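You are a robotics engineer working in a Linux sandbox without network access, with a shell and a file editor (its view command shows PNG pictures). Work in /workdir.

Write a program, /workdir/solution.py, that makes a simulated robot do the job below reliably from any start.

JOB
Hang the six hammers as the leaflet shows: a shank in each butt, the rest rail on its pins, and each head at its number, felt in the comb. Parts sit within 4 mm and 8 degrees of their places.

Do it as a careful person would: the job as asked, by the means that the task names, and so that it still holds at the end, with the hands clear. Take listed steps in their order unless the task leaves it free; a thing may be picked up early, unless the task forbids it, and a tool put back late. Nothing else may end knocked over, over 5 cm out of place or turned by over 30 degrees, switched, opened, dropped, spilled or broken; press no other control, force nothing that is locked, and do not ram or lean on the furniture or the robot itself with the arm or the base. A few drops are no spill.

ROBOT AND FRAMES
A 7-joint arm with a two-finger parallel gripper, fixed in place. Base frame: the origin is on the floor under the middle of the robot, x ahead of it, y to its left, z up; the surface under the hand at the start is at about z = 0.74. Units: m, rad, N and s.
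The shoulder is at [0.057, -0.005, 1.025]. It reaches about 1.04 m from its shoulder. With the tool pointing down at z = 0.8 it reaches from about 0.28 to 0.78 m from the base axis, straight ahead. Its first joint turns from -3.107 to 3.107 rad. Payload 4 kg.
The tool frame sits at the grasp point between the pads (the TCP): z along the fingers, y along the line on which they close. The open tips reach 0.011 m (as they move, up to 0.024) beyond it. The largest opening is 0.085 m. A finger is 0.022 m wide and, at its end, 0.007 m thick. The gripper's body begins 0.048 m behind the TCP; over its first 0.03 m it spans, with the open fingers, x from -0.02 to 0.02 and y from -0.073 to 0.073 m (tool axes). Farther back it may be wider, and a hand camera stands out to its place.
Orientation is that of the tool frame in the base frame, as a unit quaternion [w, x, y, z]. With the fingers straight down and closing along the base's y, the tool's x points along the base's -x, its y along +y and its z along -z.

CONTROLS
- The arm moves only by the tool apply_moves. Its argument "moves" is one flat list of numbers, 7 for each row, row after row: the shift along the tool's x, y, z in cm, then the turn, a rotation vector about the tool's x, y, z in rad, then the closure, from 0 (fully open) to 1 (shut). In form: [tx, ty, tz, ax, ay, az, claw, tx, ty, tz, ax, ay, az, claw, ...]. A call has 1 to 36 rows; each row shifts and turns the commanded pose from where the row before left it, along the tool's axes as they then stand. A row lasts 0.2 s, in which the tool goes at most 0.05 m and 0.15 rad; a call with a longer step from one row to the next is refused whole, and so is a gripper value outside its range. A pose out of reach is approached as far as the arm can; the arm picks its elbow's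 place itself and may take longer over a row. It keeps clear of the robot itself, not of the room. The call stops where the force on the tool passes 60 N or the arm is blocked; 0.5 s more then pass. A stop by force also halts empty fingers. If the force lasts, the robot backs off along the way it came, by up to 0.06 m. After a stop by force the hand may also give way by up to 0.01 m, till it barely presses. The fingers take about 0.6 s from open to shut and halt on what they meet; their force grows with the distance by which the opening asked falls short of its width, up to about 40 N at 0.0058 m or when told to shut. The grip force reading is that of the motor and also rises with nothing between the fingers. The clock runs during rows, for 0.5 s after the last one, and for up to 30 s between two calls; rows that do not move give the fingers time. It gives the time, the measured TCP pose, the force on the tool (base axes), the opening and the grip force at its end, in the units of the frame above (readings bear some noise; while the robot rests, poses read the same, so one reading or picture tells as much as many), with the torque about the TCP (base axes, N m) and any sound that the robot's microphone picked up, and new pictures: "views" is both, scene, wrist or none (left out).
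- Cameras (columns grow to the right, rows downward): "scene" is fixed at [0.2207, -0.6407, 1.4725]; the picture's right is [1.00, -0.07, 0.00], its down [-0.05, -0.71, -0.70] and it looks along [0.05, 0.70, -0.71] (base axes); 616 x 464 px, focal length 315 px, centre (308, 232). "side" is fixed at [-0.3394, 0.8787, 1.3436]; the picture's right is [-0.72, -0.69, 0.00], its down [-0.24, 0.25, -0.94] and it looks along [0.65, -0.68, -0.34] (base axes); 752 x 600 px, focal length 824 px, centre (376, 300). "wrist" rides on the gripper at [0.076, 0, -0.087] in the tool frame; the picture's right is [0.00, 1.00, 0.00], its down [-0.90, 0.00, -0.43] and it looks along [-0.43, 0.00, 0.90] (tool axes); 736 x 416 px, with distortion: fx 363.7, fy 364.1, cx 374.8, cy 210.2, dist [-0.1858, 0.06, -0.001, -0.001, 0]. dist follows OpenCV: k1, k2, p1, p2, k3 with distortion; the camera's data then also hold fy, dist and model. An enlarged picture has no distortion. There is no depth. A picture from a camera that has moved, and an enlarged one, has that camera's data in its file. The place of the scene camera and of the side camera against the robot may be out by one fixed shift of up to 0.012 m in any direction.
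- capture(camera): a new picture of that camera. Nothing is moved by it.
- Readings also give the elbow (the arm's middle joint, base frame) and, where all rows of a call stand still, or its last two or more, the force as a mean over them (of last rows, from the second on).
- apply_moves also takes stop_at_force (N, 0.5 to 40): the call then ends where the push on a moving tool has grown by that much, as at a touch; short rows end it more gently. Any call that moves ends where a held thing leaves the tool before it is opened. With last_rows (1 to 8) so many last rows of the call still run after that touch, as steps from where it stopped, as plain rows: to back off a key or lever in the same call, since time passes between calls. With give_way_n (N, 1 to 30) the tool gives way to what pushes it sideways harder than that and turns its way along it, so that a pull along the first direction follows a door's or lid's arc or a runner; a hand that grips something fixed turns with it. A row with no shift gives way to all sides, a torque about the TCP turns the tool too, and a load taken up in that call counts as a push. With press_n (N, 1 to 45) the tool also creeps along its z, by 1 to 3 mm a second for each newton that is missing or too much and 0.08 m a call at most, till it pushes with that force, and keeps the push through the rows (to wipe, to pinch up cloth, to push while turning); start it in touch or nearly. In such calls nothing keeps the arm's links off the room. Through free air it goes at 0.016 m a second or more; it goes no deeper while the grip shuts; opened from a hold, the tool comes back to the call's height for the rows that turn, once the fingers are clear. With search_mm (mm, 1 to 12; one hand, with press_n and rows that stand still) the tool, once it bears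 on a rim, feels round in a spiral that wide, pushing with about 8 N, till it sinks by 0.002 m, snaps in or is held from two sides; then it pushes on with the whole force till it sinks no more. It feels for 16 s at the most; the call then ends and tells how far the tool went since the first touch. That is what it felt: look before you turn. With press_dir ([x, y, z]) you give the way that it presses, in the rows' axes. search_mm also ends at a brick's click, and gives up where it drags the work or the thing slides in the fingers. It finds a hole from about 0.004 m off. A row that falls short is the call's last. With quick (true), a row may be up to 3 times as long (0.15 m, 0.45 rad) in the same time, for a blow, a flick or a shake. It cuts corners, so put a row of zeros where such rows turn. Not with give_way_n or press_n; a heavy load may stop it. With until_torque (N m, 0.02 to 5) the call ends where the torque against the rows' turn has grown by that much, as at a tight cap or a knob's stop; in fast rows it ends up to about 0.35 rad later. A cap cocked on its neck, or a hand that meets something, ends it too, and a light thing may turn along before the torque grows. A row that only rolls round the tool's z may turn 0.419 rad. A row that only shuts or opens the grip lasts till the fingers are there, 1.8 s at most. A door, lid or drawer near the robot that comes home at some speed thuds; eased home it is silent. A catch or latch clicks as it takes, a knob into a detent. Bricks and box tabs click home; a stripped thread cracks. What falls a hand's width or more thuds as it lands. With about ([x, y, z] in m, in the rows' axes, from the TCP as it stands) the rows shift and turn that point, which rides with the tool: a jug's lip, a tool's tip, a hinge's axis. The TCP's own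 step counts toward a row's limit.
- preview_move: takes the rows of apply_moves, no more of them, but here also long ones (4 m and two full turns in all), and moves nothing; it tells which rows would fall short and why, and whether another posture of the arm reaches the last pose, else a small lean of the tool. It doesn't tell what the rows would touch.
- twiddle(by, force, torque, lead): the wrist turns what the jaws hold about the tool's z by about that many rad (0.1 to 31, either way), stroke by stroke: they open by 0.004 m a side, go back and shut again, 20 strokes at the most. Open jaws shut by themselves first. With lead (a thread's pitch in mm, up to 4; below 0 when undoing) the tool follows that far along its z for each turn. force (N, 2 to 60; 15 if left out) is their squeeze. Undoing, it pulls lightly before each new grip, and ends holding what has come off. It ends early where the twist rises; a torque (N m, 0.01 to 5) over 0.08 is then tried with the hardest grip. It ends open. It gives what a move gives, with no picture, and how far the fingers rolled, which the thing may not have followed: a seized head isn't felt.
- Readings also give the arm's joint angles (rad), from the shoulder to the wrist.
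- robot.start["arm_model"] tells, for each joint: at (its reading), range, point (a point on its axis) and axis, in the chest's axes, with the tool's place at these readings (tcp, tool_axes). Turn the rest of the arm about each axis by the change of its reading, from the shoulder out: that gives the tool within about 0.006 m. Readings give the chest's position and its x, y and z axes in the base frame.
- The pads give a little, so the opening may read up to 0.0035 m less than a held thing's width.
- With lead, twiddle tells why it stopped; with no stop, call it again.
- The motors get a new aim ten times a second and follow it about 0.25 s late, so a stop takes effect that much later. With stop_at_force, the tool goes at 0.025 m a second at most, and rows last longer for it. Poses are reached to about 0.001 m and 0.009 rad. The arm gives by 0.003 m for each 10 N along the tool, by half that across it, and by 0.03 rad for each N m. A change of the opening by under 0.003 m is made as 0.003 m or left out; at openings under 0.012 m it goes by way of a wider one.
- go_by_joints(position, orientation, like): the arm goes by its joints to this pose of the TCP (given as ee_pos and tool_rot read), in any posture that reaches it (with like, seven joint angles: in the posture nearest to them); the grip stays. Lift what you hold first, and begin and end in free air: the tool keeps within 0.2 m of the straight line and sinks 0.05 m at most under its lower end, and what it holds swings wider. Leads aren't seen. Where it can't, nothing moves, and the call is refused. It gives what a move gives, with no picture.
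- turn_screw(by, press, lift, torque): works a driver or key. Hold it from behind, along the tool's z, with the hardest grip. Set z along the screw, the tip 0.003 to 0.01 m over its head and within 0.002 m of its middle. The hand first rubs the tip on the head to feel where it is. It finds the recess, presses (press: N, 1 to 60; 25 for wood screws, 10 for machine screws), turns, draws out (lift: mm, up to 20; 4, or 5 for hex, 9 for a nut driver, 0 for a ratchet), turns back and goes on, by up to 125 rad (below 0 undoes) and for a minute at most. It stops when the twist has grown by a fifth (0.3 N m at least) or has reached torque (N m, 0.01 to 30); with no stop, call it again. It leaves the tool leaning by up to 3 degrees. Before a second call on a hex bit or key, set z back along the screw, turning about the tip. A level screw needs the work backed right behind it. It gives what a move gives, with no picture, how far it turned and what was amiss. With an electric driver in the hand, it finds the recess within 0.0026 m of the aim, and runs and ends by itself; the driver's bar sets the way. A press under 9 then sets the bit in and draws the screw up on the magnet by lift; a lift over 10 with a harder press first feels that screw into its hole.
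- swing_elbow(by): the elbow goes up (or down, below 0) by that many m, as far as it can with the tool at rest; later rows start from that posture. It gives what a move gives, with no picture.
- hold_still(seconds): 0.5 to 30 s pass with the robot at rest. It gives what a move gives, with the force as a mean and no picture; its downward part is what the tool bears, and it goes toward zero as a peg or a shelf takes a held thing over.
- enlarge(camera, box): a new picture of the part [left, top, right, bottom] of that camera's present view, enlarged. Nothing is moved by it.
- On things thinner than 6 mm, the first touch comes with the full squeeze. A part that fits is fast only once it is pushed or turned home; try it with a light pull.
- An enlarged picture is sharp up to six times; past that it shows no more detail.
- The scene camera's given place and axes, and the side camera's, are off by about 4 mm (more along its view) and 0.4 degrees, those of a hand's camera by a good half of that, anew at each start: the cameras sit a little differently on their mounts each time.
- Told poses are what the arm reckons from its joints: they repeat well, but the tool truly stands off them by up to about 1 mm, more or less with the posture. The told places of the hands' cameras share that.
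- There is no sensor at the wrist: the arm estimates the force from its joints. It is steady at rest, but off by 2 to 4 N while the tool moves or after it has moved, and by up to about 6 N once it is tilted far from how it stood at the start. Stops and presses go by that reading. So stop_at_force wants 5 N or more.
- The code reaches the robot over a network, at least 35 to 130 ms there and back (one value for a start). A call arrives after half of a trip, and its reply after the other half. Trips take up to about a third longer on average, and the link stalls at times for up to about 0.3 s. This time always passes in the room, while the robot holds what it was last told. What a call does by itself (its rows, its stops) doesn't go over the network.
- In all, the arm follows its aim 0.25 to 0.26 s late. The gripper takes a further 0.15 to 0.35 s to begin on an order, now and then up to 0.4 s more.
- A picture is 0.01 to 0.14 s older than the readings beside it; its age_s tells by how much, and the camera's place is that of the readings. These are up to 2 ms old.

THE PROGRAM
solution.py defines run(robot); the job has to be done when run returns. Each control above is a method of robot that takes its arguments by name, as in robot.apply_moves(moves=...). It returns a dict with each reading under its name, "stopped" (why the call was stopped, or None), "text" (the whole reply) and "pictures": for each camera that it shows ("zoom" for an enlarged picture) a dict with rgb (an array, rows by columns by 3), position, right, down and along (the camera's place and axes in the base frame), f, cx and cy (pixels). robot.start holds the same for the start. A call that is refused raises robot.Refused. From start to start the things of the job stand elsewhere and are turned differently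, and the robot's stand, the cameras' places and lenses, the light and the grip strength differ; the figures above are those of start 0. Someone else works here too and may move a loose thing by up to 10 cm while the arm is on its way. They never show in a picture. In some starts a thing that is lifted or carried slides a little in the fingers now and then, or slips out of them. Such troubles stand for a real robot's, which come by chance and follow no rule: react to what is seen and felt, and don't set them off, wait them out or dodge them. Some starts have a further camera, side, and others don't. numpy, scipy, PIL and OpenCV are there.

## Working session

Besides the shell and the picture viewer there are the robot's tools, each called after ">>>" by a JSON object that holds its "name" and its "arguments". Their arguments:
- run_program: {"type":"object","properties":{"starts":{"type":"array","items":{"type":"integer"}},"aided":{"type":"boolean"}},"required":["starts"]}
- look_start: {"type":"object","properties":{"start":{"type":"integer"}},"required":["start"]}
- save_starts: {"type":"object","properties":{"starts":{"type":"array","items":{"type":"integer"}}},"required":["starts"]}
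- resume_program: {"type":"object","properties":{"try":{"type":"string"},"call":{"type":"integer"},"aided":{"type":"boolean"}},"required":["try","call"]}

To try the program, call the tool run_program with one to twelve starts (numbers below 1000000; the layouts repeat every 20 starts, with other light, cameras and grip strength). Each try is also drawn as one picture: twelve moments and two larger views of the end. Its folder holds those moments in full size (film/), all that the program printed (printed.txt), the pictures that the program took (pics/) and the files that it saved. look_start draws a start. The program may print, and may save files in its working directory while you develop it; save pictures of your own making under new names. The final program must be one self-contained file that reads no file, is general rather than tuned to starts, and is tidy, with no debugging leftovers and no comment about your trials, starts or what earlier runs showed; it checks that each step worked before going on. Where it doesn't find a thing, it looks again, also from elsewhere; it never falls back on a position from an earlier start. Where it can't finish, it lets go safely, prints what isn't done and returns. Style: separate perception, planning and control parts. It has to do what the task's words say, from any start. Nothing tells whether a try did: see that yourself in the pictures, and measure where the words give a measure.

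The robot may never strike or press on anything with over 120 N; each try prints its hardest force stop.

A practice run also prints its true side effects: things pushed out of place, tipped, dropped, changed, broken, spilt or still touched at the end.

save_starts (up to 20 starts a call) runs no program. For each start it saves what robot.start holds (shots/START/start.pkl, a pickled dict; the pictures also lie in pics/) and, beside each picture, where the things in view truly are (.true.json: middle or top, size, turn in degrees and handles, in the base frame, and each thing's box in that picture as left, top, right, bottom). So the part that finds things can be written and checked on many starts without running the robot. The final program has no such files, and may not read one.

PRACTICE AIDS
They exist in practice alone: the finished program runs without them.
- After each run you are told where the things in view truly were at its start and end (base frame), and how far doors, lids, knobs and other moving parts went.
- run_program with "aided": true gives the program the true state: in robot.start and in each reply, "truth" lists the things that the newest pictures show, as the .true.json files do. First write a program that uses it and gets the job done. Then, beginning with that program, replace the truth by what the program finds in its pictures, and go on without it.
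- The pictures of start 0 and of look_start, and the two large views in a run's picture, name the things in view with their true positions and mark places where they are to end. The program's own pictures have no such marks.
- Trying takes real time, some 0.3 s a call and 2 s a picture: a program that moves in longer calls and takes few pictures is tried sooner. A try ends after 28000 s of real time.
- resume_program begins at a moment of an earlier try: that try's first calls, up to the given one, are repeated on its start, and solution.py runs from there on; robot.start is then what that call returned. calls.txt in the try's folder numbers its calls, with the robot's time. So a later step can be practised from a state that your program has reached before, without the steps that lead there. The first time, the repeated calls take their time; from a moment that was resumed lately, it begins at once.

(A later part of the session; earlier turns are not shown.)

```bash
cd /workdir && cat src/d_plan.py
```

```text
# ======================================================================================
# Planning
# ======================================================================================

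SHOULDER = np.array([60.0, 0.0, 1025.0])
UPPER_ARM, FOREARM, WRIST_TO_TOOL = 420.8, 314.4, 309.5
LEAST_REACH, EASY_REACH, FULL_REACH = 280.0, 708.0, 730.0
GREATEST_LEAN = 63 * DEGREE
SAFE_HEIGHT = 200.0  # over the table, for the lowest point of the hand and what it holds
WRIST = wrist_shape()

# Fingers down, closing along x, with the camera on the -y side.
HAND_DOWN = turn(unit(X - Y), np.pi)

RAIL_GRIP_X = 99.0

# The tool's pose in a part's frame, the width between the shut pads, and the open gap.
Grip = collections.namedtuple("Grip", "tool width opening")

# A line across a part on which the pads can close, and how far below it they are to reach.
Handle = collections.namedtuple("Handle", "point across width bite")
SHANK_HANDLES = [Handle(z * Z, X, 2 * SHANK_RADIUS, 2.3) for z in (96, 74, 52, 30, 9)]
HEAD_HANDLES = [Handle(HEAD_MIDDLE_Y * Y, Y, FELT_TIP_Y - TAIL_END_Y, 4.7),
                Handle(6 * Y, X, 2 * TAIL_HALF, 4.7), Handle(6 * Y, Z, 2 * TAIL_HALF, 4.7),
                Handle(48 * Y, X, 2 * TAIL_HALF, 4.7)]
RAIL_HANDLES = [Handle(x * X + RAIL_MIDDLE_Y * Y, across, width, 6.0)
                for x in (-RAIL_GRIP_X, RAIL_GRIP_X, 0, -50, 50)
                for across, width in ((Y, RAIL_WIDTH), (Z, 2 * RAIL_HALF))]


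# ---- The arm -------------------------------------------------------------------------

def wrist_offset(tool):
    return tool[:3, 3] - WRIST_TO_TOOL * tool[:3, 2] - SHOULDER


def stretch(tool):
    """The distance from shoulder to wrist that a tool pose asks for."""
    return length(wrist_offset(tool))


def lean_of(tool):
    return np.arccos(np.clip(-tool[2, 2], -1, 1))


def forearm(tool):
    """The direction of the forearm in the tool frame, with the elbow up."""
    span, outward = min(stretch(tool), FULL_REACH), unit(wrist_offset(tool))
    along = (UPPER_ARM ** 2 - FOREARM ** 2 + span ** 2) / (2 * span)
    rise = np.sqrt(max(UPPER_ARM ** 2 - along ** 2, 0))
    return unit((span - along) * outward - rise * unit(Z - outward[2] * outward)) @ tool[:3, :3]


def strain_of(tools):
    """The cost of tool poses for the arm: a long reach, or a wrist nearly straight or folded."""
    spans = [stretch(tool) for tool in tools]
    if not LEAST_REACH < min(spans) <= max(spans) <= FULL_REACH:
        return np.inf
    if max(lean_of(tool) for tool in tools) > GREATEST_LEAN:
        return np.inf
    bends = [abs(np.arccos(forearm(tool)[2]) / DEGREE - 62) for tool in tools]
    excess = max(0.0, max(spans) - EASY_REACH, LEAST_REACH + 45 - min(spans))
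    return 0.5 * excess + 0.4 * max(0.0, max(bends) - 45)


def elbow_swing(tool, elbow):
    """How far the elbow is swung aside from its highest place."""
    outward = unit(wrist_offset(tool))
    return angle_between(np.cross(outward, elbow - SHOULDER), np.cross(outward, Z))


def neutral(tool):
    """A tool pose near this one at which the upper arm is upright and the wrist almost straight."""
    facing = turn(Z, np.clip(heading_of(wrist_offset(tool)), -0.5, 0.5))
    wrist = SHOULDER + UPPER_ARM * Z + mapped(facing @ turn(Y, 0.55), FOREARM * X)
    goal = shift(*wrist) @ facing @ turn(Y, 0.7 + np.pi / 2) @ shift(z=WRIST_TO_TOOL)
    return goal @ turn(Z, twist_between(goal, tool))


def twist_between(start, goal):
    """The part of the turn from one tool pose to another that is a roll about the fingers."""
    _, _, z, w = Rotation.from_matrix(start[:3, :3].T @ goal[:3, :3]).as_quat()
    return wrapped(2 * np.arctan2(z, w))


def feasible_twist(start, goal, last_joint):
    """The roll to the goal, the long way round if the last joint would else meet its stop."""
    twist = twist_between(start, goal)
    expected = last_joint + wrapped(heading_of(forearm(start)) - last_joint) - twist
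    expected += wrapped(heading_of(forearm(goal)) - expected)
    slack = 0.3 if stretch(goal) < 640 else 0.04
    return twist + 2 * np.pi * np.sign(expected) * (abs(expected) > np.pi + slack)


# ---- Waypoints -----------------------------------------------------------------------

def between(start, goal, pivot, step, twist=None):
    """Tool poses from start to goal, on which the pivot (tool frame) moves in a straight line."""
    short = twist_between(start, goal)
    twist = short if twist is None else twist
    swing = rotvec_of(inverse(start) @ goal @ turn(Z, -short))
    first, last = mapped(start, pivot), mapped(goal, pivot)
    angle = np.hypot(length(swing), twist)
    count = int(max((length(last - first) + angle * length(pivot)) / step, angle / 0.14)) + 1
    poses = []
    for part in np.arange(1, count + 1) / count:
        turned = start @ pose(rotvec=part * swing) @ turn(Z, part * twist)
        poses.append(shift(*(first + part * (last - first) - mapped(turned, pivot))) @ turned)
    return poses


def leaned(tool, about, axis=None, reach=EASY_REACH + 8):
    """The tool pose, leant toward the robot about a point as little as brings it in reach."""
    axis = unit(np.cross(Z, about - SHOULDER)) if axis is None else axis
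    if stretch(tool) <= reach:
        return tool
    options = [turn(axis, angle * DEGREE, about) @ tool
               for angle in sorted(range(-60, 61), key=abs)]
    return min(options, key=lambda option: max(stretch(option), reach))


def raised(tool, outline):
    """The tool pose at which the outline (points in the tool frame) is at a safe height."""
    points = mapped(tool, outline)
    lift = shift(z=max(0.0, TABLE_Z + SAFE_HEIGHT - points[:, 2].min()))
    return leaned(lift @ tool, mapped(lift, points[points[:, 2].argmin()]))


def backed(tool, distance):
    """The tool pose drawn upward in the plane of the pads."""
    across = tool[:3, 1]
    return shift(*distance * unit(Z - across * across[2])) @ tool


def viewpoint(target, distance, mount, heading, tilt=ORIGIN):
    """A tool pose from which the camera sees the target, clear of the fingers."""
    tool = turn(Z, heading - np.pi / 2) @ pose(rotvec=tilt) @ HAND_DOWN
    sight = tool[:3, :3] @ unit(Z - 0.3 * X)
    tool = shift(*(target - distance * sight - mapped(tool, mount[:3, 3]))) @ tool
    return leaned(tool, target)


# ---- Grips ---------------------------------------------------------------------------

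def hand_at(tool, opening):
    return [Thing("gripper", gripper_shape(round(opening)), tool), Thing("wrist", WRIST, tool)]


def hand_points(tool, opening):
    return np.vstack([part.points() for part in hand_at(tool, opening)])


def clearance(tool, opening, scenery):
    """The least distance of the hand from the scenery; it may come right down to the table."""
    hand, points = hand_at(tool, opening), hand_points(tool, opening)
    low, high = points.min(0) - 15, points.max(0) + 15
    gaps = [points[:, 2].min() - TABLE_Z + 4]
    for thing in scenery:
        near = thing.points()
        near = near[((near > low) & (near < high)).all(1)]
        if len(near):
            level = points[points[:, 2] < near[:, 2].max() + 15]
            gaps.append(thing.distance_to(level).min(initial=15))
            gaps += [part.distance_to(near).min() for part in hand]
    return min(gaps)


def all_clear(tools, opening, scenery, margin):
    return all(clearance(tool, opening, scenery) > margin for tool in tools)


def can_approach(tool, opening, scenery):
    return all_clear([backed(tool, way) for way in (0, 20, 50)], opening, scenery, -1)


def cheapest(options, cost, acceptable):
    """The option of least finite cost among the acceptable ones, or None."""
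    options = list(options)
    ranked = sorted((cost(option), index) for index, option in enumerate(options))
    return next((options[index] for price, index in ranked
                 if np.isfinite(price) and acceptable(options[index])), None)


def way_out(part, scenery):
    """The least shift aside after which a loose part can be lifted straight up."""
    def free(aside):
        path = np.vstack([np.linspace(aside / 4, aside, 4) + 4 * Z,
                          aside + lattice(0, 0, range(9, 160, 5))])
        points = (part.points()[::3, None] + path).reshape(-1, 3)
        return all(thing.distance_to(points).min() > 0 for thing in scenery)

    shifts = [mapped(turn(Z, angle * DEGREE), way * X)
              for way, angle in lattice((15, 30, 45), range(0, 360, 30))]
    return next(filter(free, [ORIGIN, *shifts]), ORIGIN)


def pinch(point, pitch, depth):
    """A tool pose from above that puts the tool's axis, depth along it, at the point.

    With a positive pitch (degrees) the hand leans to the camera's side.
    """
    return shift(*point) @ turn(X, pitch * DEGREE) @ HAND_DOWN @ shift(z=-depth)


def corner_grip(where, handle, lean, side=1):
    """A grip from above on a part at any pose, by the lowest corners of the leaning pads."""
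    across = side * handle.across
    up = unit(where[2, :3] - across * (across @ where[2, :3]))
    frame = np.eye(4)
    frame[:3] = np.column_stack([across, np.cross(up, across), up, handle.point - handle.bite * up])
    tool = frame @ pinch(ORIGIN, lean, fingertip_depth(handle.width))
    return Grip(tool @ shift(-np.sign(lean) * PAD_HALF_WIDTH), handle.width,
                min(handle.width + 14, FULL_OPENING))


def plan_standing_shank(standing, seat, scenery):
    """A shank's pose, turned about its axis to suit the hand, its grip and its seat; or None."""
    def grip(pitch):
        return Grip(pinch((0, 0, 85), pitch, 9), 2 * SHANK_RADIUS, 19)

    def tools(pitch):
        return [shift(z=lift) @ seat @ grip(pitch).tool for lift in (0, 22)]

    pitch = cheapest(range(-30, 46, 2), lambda pitch: abs(pitch) + strain_of(tools(pitch)),
                     lambda pitch: all_clear(tools(pitch), 16, scenery, 1))
    if pitch is None:
        return None
    bearing = heading_of(standing[:3, 3] - SHOULDER) - heading_of(seat[:3, 3] - SHOULDER)
    spin = heading_of(seat[:3, 0]) + bearing - heading_of(standing[:3, 0])
    return standing @ turn(Z, spin), grip(pitch), seat


def spun_level(shank_pose):
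    """The pose of a shank that does not stand, spun till its x axis is level and y points down."""
    return shank_pose @ turn(Z, heading_of(shank_pose[2, :2]) + np.pi / 2)


def plan_fallen_shank(lying, seat, scenery):
    """The same for a shank that has fallen over: the hand leans at the table and at the butt."""
    ends = [spun_level(lying), spun_level(lying @ turn(Y, np.pi, SHANK_LENGTH / 2 * Z))]
    takes = [(where, corner_grip(where, SHANK_HANDLES[0], lean))
             for where in ends for lean in range(-55, 1, 5)]
    takes = [(where, grip) for where, grip in takes
             if can_approach(where @ grip.tool, grip.opening, scenery)]

    def tools(option):
        where, grip, turned = option
        return [where @ grip.tool, turned @ grip.tool, shift(z=22) @ turned @ grip.tool]

    def cost(option):
        return strain_of(tools(option)) + max(map(lean_of, tools(option))) / DEGREE

    options = [(*take, seat @ turn(Z, spin * DEGREE))
               for take in takes for spin in range(0, 360, 15)]
    return cheapest(options, cost, lambda option: all_clear(tools(option)[1:], 16, scenery, 3))


def plan_head(lying, seat, scenery):
    """The least pitched grip that takes a head from where it is to its seat, or None."""
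    def grip(option):
        pitch, lift = option
        return Grip(pinch((0, 2, lift), pitch, 9), 2 * TAIL_HALF, 19)

    def tools(option):
        return [where @ grip(option).tool for where in (lying, seat, shift(z=12) @ seat)]

    option = cheapest(itertools.product(range(-30, 46, 2), (0, 3, 6, 9)),
                      lambda option: abs(option[0]) + 10 * option[1] + strain_of(tools(option)),
                      lambda option: all_clear(tools(option), 18, scenery, 1))
    return None if option is None else grip(option)


def rail_grip(end, pitch):
    """A grip toward one end of the rail, with the camera on the side of that end."""
    height = 2 - RAIL_HALF + PAD_HALF_WIDTH * np.sin(pitch * DEGREE)
    tips = pose((end * RAIL_GRIP_X, RAIL_MIDDLE_Y, height), Z * end * np.pi / 2)
    return Grip(tips @ pinch(ORIGIN, pitch, fingertip_depth(RAIL_WIDTH)), RAIL_WIDTH, 36)


def plan_rail(lying, seat, scenery):
    """The rail's grip, and where to let go of it on the pins (in the seat's frame); or None."""
    def plan(option):
        end, pitch, roll = option
        return rail_grip(end, pitch), shift(z=7) @ turn(X, roll * DEGREE)

    def cost(option):
        grip, release = plan(option)
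        tools = [shift(z=25) @ lying @ grip.tool, shift(z=16) @ seat @ release @ grip.tool]
        nearness = length(mapped(seat, grip.tool[:3, 3])[:2]) / 50
        return abs(option[1] - 15) / 5 + 2 * abs(option[2]) + nearness + strain_of(tools)

    def acceptable(option):
        grip, release = plan(option)
        return (clearance(lying @ grip.tool, grip.opening, scenery) > 2
                and clearance(seat @ release @ grip.tool, 27, scenery) > 1)

    options = itertools.product((-1, 1), range(0, 41, 5), range(-8, 9, 2))
    option = cheapest(options, cost, acceptable)
    return None if option is None else plan(option)


# ---- Laying a part down anew ---------------------------------------------------------

def table_places():
    """Frames all over the near part of the table."""
    return [pose((x, y, TABLE_Z), Z * yaw * DEGREE)
            for x, y, yaw in lattice(range(380, 741, 40), range(-400, 401, 40), range(0, 360, 30))]


def ways_to_lay(part, handles, rolls, headroom, scenery):
    """Grips on a part, each with its price and the part's pose when it is let go, rolled from
    upright, over a surface that leaves the hand this much headroom below it."""
    for handle, lean, side in itertools.product(handles, (-55, -45, -30, -15, 0, 45, 55), (-1, 1)):
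        grip = corner_grip(part.pose, handle, lean, side)
        take = part.pose @ grip.tool
        price = strain_of([take, backed(take, 30)])
        price += length(handle.point - part.shape.spine[:3, 3]) / 20
        if not (np.isfinite(price) and can_approach(take, grip.opening, scenery)):
            continue
        for roll in rolls:
            rest = turn(X, roll * DEGREE) @ inverse(part.shape.spine)
            rest = shift(z=-part.at(rest).points()[:, 2].min() - 1) @ rest
            fall = max(0.0, -hand_points(rest @ grip.tool, grip.opening)[:, 2].min() - headroom)
            slant = max(lean_of(take), lean_of(rest @ grip.tool))
            if slant < GREATEST_LEAN and fall < 14:
                yield price + 2 * abs(roll) + 8 * slant + fall, grip, shift(z=fall) @ rest


def plan_shift(part, handles, rolls, places, scenery, has_room, usable=lambda place: True):
    """A grip, and the tool pose at which to let go, that lay a part on one of the places,
    rolled from upright by as few degrees as can be; or None."""
    headroom = places[0][2, 3] - TABLE_Z - 0.5
    ways = sorted(ways_to_lay(part, handles, rolls, headroom, scenery), key=lambda way: way[0])

    def cost(option):
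        (price, grip, rest), place = option
        tool = place @ rest @ grip.tool
        return (price + length(place[:2, 3] - part.spine[:2, 3]) / 30
                + 2 * angle_between(place[:3, 0], part.spine[:3, 0])
                + strain_of([tool, backed(tool, 30)]))

    def acceptable(option):
        (_, grip, rest), place = option
        tool = place @ rest @ grip.tool
        return (has_room(part.at(place @ rest).points(), hand_points(tool, grip.opening))
                and can_approach(tool, grip.opening, scenery) and usable(place))

    for way in ways[:24]:
        if option := cheapest([(way, place) for place in places], cost, acceptable):
            (_, grip, rest), place = option
            return grip, place @ rest @ grip.tool
    return None


def plan_rail_shift(rail, seat, stand, scenery, has_room):
    """For a rail that lies against something, or where its right end is too far, or on its side.

    It is tipped upright on top of the empty stand, where the lower finger has room.
    """
    def usable(place):
        return plan_rail(place @ shift(z=RAIL_HALF), seat, scenery) is not None

    final = min((rail_grip(end, 15).tool for end in (-1, 1)), key=lambda tool: stretch(seat @ tool))
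    places = [place for place in table_places()
              if stretch(shift(z=60) @ place @ final) < EASY_REACH]
    tops = [stand.pose @ pose(STAND_TOP_Z * Z, Z * yaw * DEGREE) for yaw in range(0, 360, 15)]
    return (plan_shift(rail, RAIL_HANDLES, (0,), places, scenery, has_room, usable)
            or plan_shift(rail, RAIL_HANDLES[:4], (-29, 29), tops, scenery, lambda *points: True)
            or plan_shift(rail, RAIL_HANDLES, (-90, 90), places, scenery, has_room, usable))


def plan_head_shift(head, scenery, has_room):
    """For a fallen head: taken end to end, it can be rolled by a quarter turn at a time."""
    def usable(place):
        lying = place @ shift(z=TAIL_HALF) @ inverse(head.shape.spine)
        tools = [lying @ corner_grip(lying, HEAD_HANDLES[0], lean).tool for lean in (-45, 45)]
        return all(has_room(head.at(lying).points(), hand_points(tool, FULL_OPENING))
                   and can_approach(tool, FULL_OPENING, scenery) for tool in tools)

    places = [place for place in table_places() if length(place[:2, 3]) < 660
              and angle_between(place[:2, 0], place[:2, 3]) < 35 * DEGREE]
    return (plan_shift(head, HEAD_HANDLES, (0,), places, scenery, has_room)
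            or plan_shift(head, HEAD_HANDLES, (-90, 90, 180), places, scenery, has_room, usable))


def plan_shank_shift(shank, seat, scenery, has_room):
    """For a fallen shank that leaves the hand no room at either end."""
    rest = shift(z=SHANK_RADIUS) @ inverse(shank.shape.spine)
    places = [place for place in table_places() if length(place[:2, 3]) < 660]
    return plan_shift(shank, SHANK_HANDLES, (0,), places, scenery, has_room,
                      lambda place: plan_fallen_shank(place @ rest, seat, scenery) is not None)
```

```bash
cd /workdir && cat src/f_job.py
```

```text
# ======================================================================================
# The job
# ======================================================================================

TRIES = 10
SWEEP = [mapped(turn(Z, bearing * DEGREE), (radius, 0, TABLE_Z))
         for radius in (570, 440, 700) for bearing in (3, 40, -35, 75, -70)]


class Handler:
    """Looking for parts, picking them up and steering them: what all of the steps share."""

    def __init__(self, robot):
        self.arm, self.bench = Arm(robot), Bench()
        self.first_hold = None

    # ---- Looking ---------------------------------------------------------------------

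    def look_from_above(self, target, distance, heading=None, tilt=ORIGIN, points=None):
        arm = self.arm
        if heading is None:
            heading = heading_of(target) + 0.3 * np.sign(arm.joints[6])
        arm.travel(raised(viewpoint(target, distance, arm.mount, heading, tilt), arm.outline()))
        return arm.look(points)

    def look_around(self, target, distance, points=None):
        """Pictures of a place from three directions."""
        pitch = 0.35 if length(target[:2]) > 540 else -0.35
        heading = heading_of(target) + 0.3 * np.sign(self.arm.joints[6])
        return [self.look_from_above(target, distance, heading, tilt, points)
                for tilt in (0.42 * Y, pitch * X, -0.42 * Y)]

    def find(self, things):
        """Look over the table until all of these things, which stand on it, are found."""
        bench = self.bench
        last_seen = {thing: thing.pose for thing in things if thing not in bench.missing}
        bench.missing.update(things)

        def guesses(thing, view):
            if thing in last_seen:
                yield last_seen[thing]
            yield from bench.guesses(thing, view)

        for target in [where[:3, 3] for where in last_seen.values()] + SWEEP:
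            view = self.look_from_above(target, 550, heading_of(target))
            for thing in things:
                for guess in guesses(thing, view) if thing in bench.missing else ():
                    thing.pose = guess
                    if bench.track(thing, self.arm.look(thing.points(), 15), GOOD_FIT):
                        bench.missing.discard(thing)
                        break
            if not bench.missing.intersection(things):
                return
        lost = ", ".join(thing.name for thing in things if thing in bench.missing)
        raise Setback(f"cannot find the {lost}")

    def search(self, part):
        """Look for a part that may lie anyhow, first where it was last, then all over."""
        bench, last = self.bench, part.spine[:3, 3] * (1, 1, 0) + TABLE_Z * Z
        self.arm.travel(raised(self.arm.pose, self.arm.outline()))
        self.arm.open(FULL_OPENING)
        self.find(bench.holders)
        known = [part.pose, bench.seat(part), part.source.pose]
        for target in [last, *SWEEP]:
            for guess in bench.loose_guesses(part, self.look_around(target, 450), target, known):
                part.pose = guess
                if bench.pin_down(part, self.look_around(part.spine[:3, 3], 330, part.points())):
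                    bench.missing.discard(part)
                    return
        part.pose = shift(*last)
        raise DeadEnd(f"cannot find {part.name}")

    def come_to(self, thing, station, focus=None):
        """Go to station(), a tool pose by the thing, and see that the thing is still there:
        from the station or, if the camera looks past the thing there, from above."""
        is_holder, just_found = thing in self.bench.holders, False
        for _ in range(4):
            self.arm.travel(station())
            view, before = self.arm.look(None if focus is None else focus()), thing.pose
            out_of_sight = is_holder and view.shows(thing.points()).mean() < 0.3
            if out_of_sight and just_found:
                return view
            if not out_of_sight and self.bench.track(thing, view):
                if length((thing.pose - before)[:3, 3]) < SLOT_PITCH / 2:
                    return view
            elif is_holder:
                self.find([thing])
                just_found = True
            else:
                raise Lost(f"{thing.name} is no longer where it lay")
        raise Setback(f"cannot make out the {thing.name}")

    def look_at_jig(self, points=None):
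        view = self.arm.look(points)
        if not self.bench.track(self.bench.jig, view, wary=False):
            raise Setback("the jig is no longer where it stood")
        return view

    def both_views(self, part, wrist_view):
        """A wrist picture of a part at the jig and, if the jig shows there, one from aside."""
        aside = self.arm.look_from_aside(np.vstack([part.points(), self.bench.jig.points()]))
        return [wrist_view, aside] if self.bench.register(aside) else [wrist_view]

    def measure_hold(self, wrist_view):
        part = self.arm.held
        self.bench.measure_hold(part, self.both_views(part, wrist_view))

    # ---- Taking and putting ----------------------------------------------------------

    def come_over(self, part, grip, height, focus=None):
        """Bring the open fingers over a part and look at it there."""
        self.arm.open(grip.opening)
        support = part.carrier or part
        return self.come_to(support, lambda: backed(part.pose @ grip.tool, height), focus)

    def seize(self, part, grip, lift):
        """Go down over a part, shut the fingers, check that they hold it, and lift it."""
        arm = self.arm
        goal = backed(part.pose @ grip.tool, -2.0 * (part.carrier is None))
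        lowest = hand_points(goal, grip.width)[:, 2].min()
        goal = shift(z=max(0.0, TABLE_Z + 0.5 - lowest)) @ goal
        above = backed(goal, length(arm.pose[:3, 3] - goal[:3, 3]))
        if arm.settle(above, tolerance=0.8) and arm.move(goal, SLOW, TOUCH):
            arm.settle(goal, guard=TOUCH, tolerance=0.8)
        if length(arm.pose[:3, 3] - goal[:3, 3]) > 6:
            self.bench.obstacles.append(Thing("obstacle", obstacle_shape(), goal))
            arm.move(above)
            raise Lost(f"something is in the way of {part.name}")
        self.bench.obstacles.clear()
        arm.close()
        if abs(arm.opening - grip.width) > 2.2:
            arm.open(grip.opening)
            arm.move(above)
            raise Lost(f"the fingers missed {part.name}")
        part.source = Thing("spot", None, part.local, part.carrier)
        aside = way_out(part, self.bench.besides(part)) if part.carrier is None else ORIGIN
        arm.take(part)
        part.local = self.first_hold = squared_in_fingers(part.local, inverse(grip.tool))
        if aside.any():
            arm.nudge(aside + 5 * Z, SLOW, TOUCH)
        arm.nudge(lift * Z, SLOW, TOUCH)

    def goal_for(self, place, key=ORIGIN):
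        """The tool pose that puts the held part at a place, tilted about its key point if
        the arm is too short for that."""
        goal = place @ inverse(self.arm.held.local)
        axis = unit(np.cross(Z, place[:3, 3] - SHOULDER))
        if self.arm.held is self.bench.rail:
            axis = place[:3, 0]
        return leaned(goal, mapped(place, key), axis, FULL_REACH + 1)

    def check_hold(self, place, opening):
        """Put the held part back if it has slipped so far that the hand cannot place it."""
        part, goal = self.arm.held, self.goal_for(place)
        tilt = length(rotvec_of(inverse(place) @ goal @ part.local))
        if tilt > 3.5 * DEGREE or clearance(goal, opening, self.bench.besides(part)) < -1:
            self.put_back()
            raise Lost(f"{part.name} has slipped in the fingers")

    def align(self, place, keys, measure, tolerance):
        """Steer the held part to place() by pictures, till its key points are there."""
        arm = self.arm
        for attempt in range(5):
            measure()
            error = mapped(place(), keys) - mapped(arm.held.pose, keys)
            if length(error[:, :2]).max() < tolerance * (1 + attempt / 8):
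                return
            arm.settle(self.goal_for(place(), np.mean(keys, axis=0)), guard=TOUCH)
        if length((mapped(place(), keys) - mapped(arm.held.pose, keys))[:, :2]).max() > 2:
            raise Setback(f"cannot line up {arm.held.name}")

    def lower_into(self, seat, depth, offsets=()):
        """Lower the held part till it bears, and again at these offsets along the pads while it
        meets a rim; raise a Setback unless it comes to its seat."""
        arm, part, start = self.arm, self.arm.held, self.arm.pose
        for offset in (0, *offsets):
            if offset:
                arm.settle(shift(*offset * unit(np.cross(Z, start[:3, 1]))) @ start, guard=TOUCH)
            arm.nudge(-(depth + 11) * Z, CREEP, LIGHT_TOUCH)
            height = (inverse(seat) @ part.pose)[2, 3]
            if abs(height) <= 3.2:
                return
            arm.nudge((depth - height + 4) * Z)
            if height < 0:
                break
        raise Setback(f"{part.name} does not go home")

    def let_go(self, carrier, opening, rise):
        arm = self.arm
        arm.release(carrier)
        arm.open(opening)
        arm.move(backed(arm.pose, rise), SLOW, TOUCH)

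    def lay_down(self, goal, opening):
        """Set the held part down gently at a tool pose; it has to be looked for again."""
        arm = self.arm
        arm.travel(shift(z=30) @ goal)
        arm.settle(shift(z=14) @ goal, guard=TOUCH, tolerance=0.5)
        arm.move(goal, CREEP, LIGHT_TOUCH)
        self.bench.missing.add(arm.held)
        self.let_go(None, opening, 35)

    def put_back(self):
        """Return the held part to where it was taken from."""
        spot, scenery = self.arm.held.source, self.bench.besides(self.arm.held)

        def goal():
            level, as_taken = self.goal_for(spot.pose), spot.pose @ inverse(self.first_hold)
            return level if clearance(level, 19, scenery) > -1 else as_taken

        if spot.carrier is not None:
            self.come_to(spot.carrier, lambda: raised(goal(), self.arm.outline()))
        self.lay_down(goal(), self.arm.opening + 8)

    def shift_part(self, part, planner):
        """Lay a part down so that the hand can take it as it must."""
        near = part.spine[:3, 3]
        view = self.look_from_above(np.r_[520 * unit(near[:2] * (1, 0.6)), TABLE_Z], 550)
        plan = planner(self.bench.besides(part), self.bench.room_in(view, part))
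        if plan is None:
            raise DeadEnd(f"cannot get at {part.name}")
        grip, release = plan
        self.come_over(part, grip, 35)
        self.seize(part, grip, 20)
        self.lay_down(release, grip.opening)


class Job(Handler):
    """The steps of the leaflet, each checked before the next."""

    def __init__(self, robot):
        super().__init__(robot)
        self.rail_release = None

    def survey(self):
        arm, bench = self.arm, self.bench
        arm.open(40)
        for target in SWEEP:
            if arm.calibrate():
                break
            self.look_from_above(target, 450)
        self.find([*bench.holders, bench.rail])
        bench.number_shanks()
        self.read_heads()

    def read_heads(self):
        arm, rack = self.arm, self.bench.rack

        def station(distance):
            target = mapped(rack.pose, (0, -5, 40))
            return viewpoint(target, distance, arm.mount, heading_of(rack.pose[:3, 1]))

        for distance in (240, 300, 200):
            view = self.come_to(rack, functools.partial(station, distance), rack.points)
            if self.bench.number_heads(view):
                return
        raise Setback("cannot read the heads' numbers")

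    # ---- Shanks ----------------------------------------------------------------------

    def fetch_shank(self, shank):
        bench, standing = self.bench, shank.pose[2, 2] > 0.95
        butt = bench.jig.pose @ shift(*shank.seat[:3, 3])
        planner = plan_standing_shank if standing else plan_fallen_shank
        plan = planner(shank.pose, butt, bench.besides(shank))
        if plan is None:
            shank.pose = spun_level(shank.pose)
            return self.shift_part(shank, functools.partial(plan_shank_shift, shank, butt))
        shank.pose, grip, seat = plan
        shank.seat = inverse(bench.jig.pose) @ seat
        shank.play = SHANK_PLAY if standing else SLANTED_SHANK_PLAY
        view = self.come_over(shank, grip, 50 if standing else 35, (shank.carrier or shank).points)
        if not bench.measure(shank, [view], (0.3, 0.3, 0.3, 0.02, 0.02, 1e-4), 12 * Z):
            raise Lost(f"{shank.name} is no longer where it was")
        self.seize(shank, grip, 28)

    def place_shank(self, shank):
        arm, bench = self.arm, self.bench
        hover = BORE_MOUTH_Z - BORE_FLOOR_Z + 3

        def goal(lift):
            return self.goal_for(bench.seat(shank, lift))

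        def station():
            return raised(goal(0), arm.outline())

        def measure():
            self.measure_hold(self.look_at_jig(shank.points()))

        self.come_to(bench.jig, station)
        self.measure_hold(arm.look(shank.points()))
        if shank.play is SLANTED_SHANK_PLAY:  # settle its swing here, where the comb hides nothing
            arm.move(station(), pivot=shank.local[:3, 3])
            self.measure_hold(arm.look(shank.points()))
            shank.play = PLUMB_SHANK_PLAY
        arm.move(goal(hover + 28), pivot=shank.local[:3, 3])
        measure()
        arm.settle(goal(hover), guard=TOUCH)
        self.align(lambda: bench.seat(shank, hover), [ORIGIN], measure, 0.8)
        self.lower_into(bench.seat(shank), hover, both(2.5))
        self.let_go(bench.jig, 16, 44)
        shank.pose = bench.seat(shank)
        self.check(shank, shank.points(), (0.2, 0.2, 1.5, 0.012, 0.012, 1e-4), 8 * Z)

    # ---- Rail ------------------------------------------------------------------------

    def fetch_rail(self, rail):
        arm, bench = self.arm, self.bench
        if rail.pose[2, 2] > 0.9:
            arm.open(36)
            if not bench.face_rail(self.look_from_above(rail.pose[:3, 3], 330)):
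                raise Lost("cannot make out the rail")
        plan = plan_rail(rail.pose, bench.seat(rail), bench.besides(rail))
        if plan is None:
            planner = functools.partial(plan_rail_shift, rail, bench.seat(rail), bench.stand)
            return self.shift_part(rail, planner)
        grip, self.rail_release = plan
        lying = rail.pose
        self.come_over(rail, grip, 25)
        self.seize(rail, grip, 20)
        bearing = unit(lying[:2, 3] + bench.jig.pose[:2, 3])
        turning_place = np.r_[520 * bearing, TABLE_Z + SAFE_HEIGHT + RAIL_PLAY.sag + 10]
        for facing in (lying, bench.seat(rail)):
            arm.travel(self.goal_for(pose(turning_place, Z * heading_of(facing[:3, 0]))))

    def place_rail(self, rail):
        arm, bench = self.arm, self.bench
        holes = [(x, 0, -RAIL_HALF) for x in both(PIN_X)]

        def place(lift, standoff=0.0):
            return bench.seat(rail) @ shift(0, -standoff, lift) @ self.rail_release

        def station():
            high = place(76 + RAIL_PLAY.sag, 7)
            return leaned(self.goal_for(high), high[:3, 3], high[:3, 0])

        def measure():
            self.measure_hold(self.look_at_jig())

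        self.measure_hold(self.come_to(bench.jig, station))
        self.check_hold(place(0), 27)
        arm.move(self.goal_for(place(65, 7)), pivot=rail.local[:3, 3])
        measure()
        arm.move(self.goal_for(place(30, 6)), SLOW, TOUCH, rail.local[:3, 3])
        measure()
        arm.settle(self.goal_for(place(17)), guard=TOUCH)
        self.align(lambda: place(17), holes, measure, 0.8)
        arm.nudge(-17 * Z, CREEP, TOUCH)
        measure()
        if length(mapped(place(0) - rail.pose, holes)).max() > 5:
            arm.nudge(22 * Z)
            raise Setback("the rail does not go on its pins")
        self.let_go(bench.jig, 27, 30)
        rail.pose = bench.seat(rail)
        self.check(rail, None, (0.5, 0.5, 3, 0.01, 0.02, 0.003))

    # ---- Heads -----------------------------------------------------------------------

    def fetch_head(self, head):
        bench = self.bench
        grip = plan_head(head.pose, bench.seat(head), bench.besides(head))
        if grip is None:
            return self.shift_part(head, functools.partial(plan_head_shift, head))
        surroundings = [(-60, -30, -20), (60, 50, 10)]
        view = self.come_over(head, grip, 38, lambda: mapped(head.pose, surroundings))
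        if not bench.measure(head, [view], (0.4, 0.4, 0.3, 0.015, 0.015, 0.03)):
            raise Lost(f"{head.name} is no longer where it was")
        self.seize(head, grip, 22)

    def place_head(self, head):
        arm, bench = self.arm, self.bench
        shank = bench.shanks[bench.heads.index(head)]
        entry, mouth = BORE_FLOOR_Z + SHANK_LENGTH + TAIL_HALF - HUNG_HEAD_Z, -TAIL_HALF * Z

        def on_shank(lift=0.0, back=0.0):
            x, y, _ = mapped(inverse(bench.jig.pose) @ shank.pose, SHANK_LENGTH * Z)
            return bench.jig.pose @ shift(x, y + back, HUNG_HEAD_Z + lift)

        def goal(lift, back=0.0):
            return self.goal_for(on_shank(entry + lift, back), mouth)

        def with_shank():
            return np.vstack([head.points(), shank.points()])

        def measure():
            self.measure_hold(arm.look(np.vstack([head.points(), mapped(shank.pose, [90 * Z])]), 8))

        self.measure_hold(self.come_to(bench.jig, lambda: raised(goal(0), arm.outline())))
        self.check_hold(on_shank(), 18)
        arm.move(goal(26, max(0.0, 2 - 35 * head.local[2, 1])), pivot=head.local[:3, 3])
        views = self.both_views(head, self.look_at_jig(with_shank()))
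        shank.pose = bench.seat(shank)
        bench.measure(shank, views, (0.15, 0.15, 0.2, 0.012, 0.012, 1e-4), 8 * Z)
        bench.measure_hold(head, views)
        arm.move(goal(8), SLOW, TOUCH)
        arm.settle(goal(2.5), guard=TOUCH, tolerance=0.5)
        self.align(lambda: on_shank(entry + 2.5), [mouth], measure, 0.6)
        self.lower_into(on_shank(), entry + 2.5)
        self.let_go(bench.jig, 18, 36)
        head.pose = on_shank()
        self.check(head, with_shank(), (1, 1, 1.5, 0.03, 0.02, 0.03))

    # ---- The whole -------------------------------------------------------------------

    def check(self, part, points, doubt, about=ORIGIN):
        """See that a part that has just been let go sits at its place."""
        bench = self.bench
        bench.missing.add(part)
        views = self.both_views(part, self.look_at_jig(points))
        bench.missing.discard(part)
        if not (bench.measure(part, views, doubt, about) and bench.is_home(part)):
            raise Lost(f"{part.name} does not sit at its place")

    def hang(self, part, fetch, place):
        """Fetch a part and place it, again after each setback, till it is seen at its place."""
        arm, bench, chances = self.arm, self.bench, 0  # chances: tries left with the present hold
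        for _ in range(TRIES):
            try:
                if arm.held is not None and chances == 0:
                    self.put_back()
                if part in bench.missing:
                    part.hand_to(None)
                    self.search(part)
                if arm.held is None:
                    if bench.is_home(part):
                        return part.hand_to(bench.jig)
                    chances = 0
                    fetch(part)
                    chances = 3
                if arm.held is not None:
                    chances -= 1
                    return place(part)
            except Lost:
                bench.missing.add(part)
            except DeadEnd:
                raise
            except Setback:
                continue
        raise Setback(f"{part.name} will not go to its place")

    def inspect(self):
        """Look at the finished jig from above; a head or rail that is amiss counts as missing."""
        bench, jig = self.bench, self.bench.jig
        middle = mapped(jig.pose, 150 * Z)
        station = functools.partial(viewpoint, middle, 280, self.arm.mount, heading_of(middle))
        views = self.both_views(bench.rail, self.come_to(jig, station, jig.points))
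        for part in [bench.rail, *bench.heads]:
            seen = bench.measure(part, views, (0.7, 0.7, 1, 0.01, 0.01, 0.01))
            if not (seen and bench.is_home(part)):
                bench.missing.add(part)

    def work(self):
        bench = self.bench
        self.survey()
        steps = [(shank, self.fetch_shank, self.place_shank) for shank in bench.shanks]
        steps.append((bench.rail, self.fetch_rail, self.place_rail))
        steps += [(head, self.fetch_head, self.place_head) for head in bench.heads]
        for step in steps:
            self.hang(*step)
        self.inspect()
        for step in steps:
            if step[0] in bench.missing:
                self.hang(*step)
        self.withdraw()

    def withdraw(self):
        """Leave the hand empty and clear of everything."""
        arm = self.arm
        if arm.held is not None:
            self.put_back()
        arm.travel(raised(arm.pose, arm.outline() + 40 * Z))

    def undone(self):
        parts = [*self.bench.shanks, self.bench.rail, *self.bench.heads]
        return [part.name for part in parts if part.seat is None or not self.bench.is_home(part)]


def squared_in_fingers(seen, planned):
    """A part's pose in the tool frame once the shut pads have centred and squared it."""
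    error = seen @ inverse(planned)
    x, _, z = error[:3, 3]
    return pose((x, 0, z), Y * rotvec_of(error)[1]) @ planned


def run(robot):
    job = Job(robot)
    try:
        job.work()
    except (Setback, robot.Refused) as reason:
        with contextlib.suppress(Setback, robot.Refused):
            job.withdraw()
        print(f"Stopped: {reason}. Not hung: {', '.join(job.undone())}.")
```

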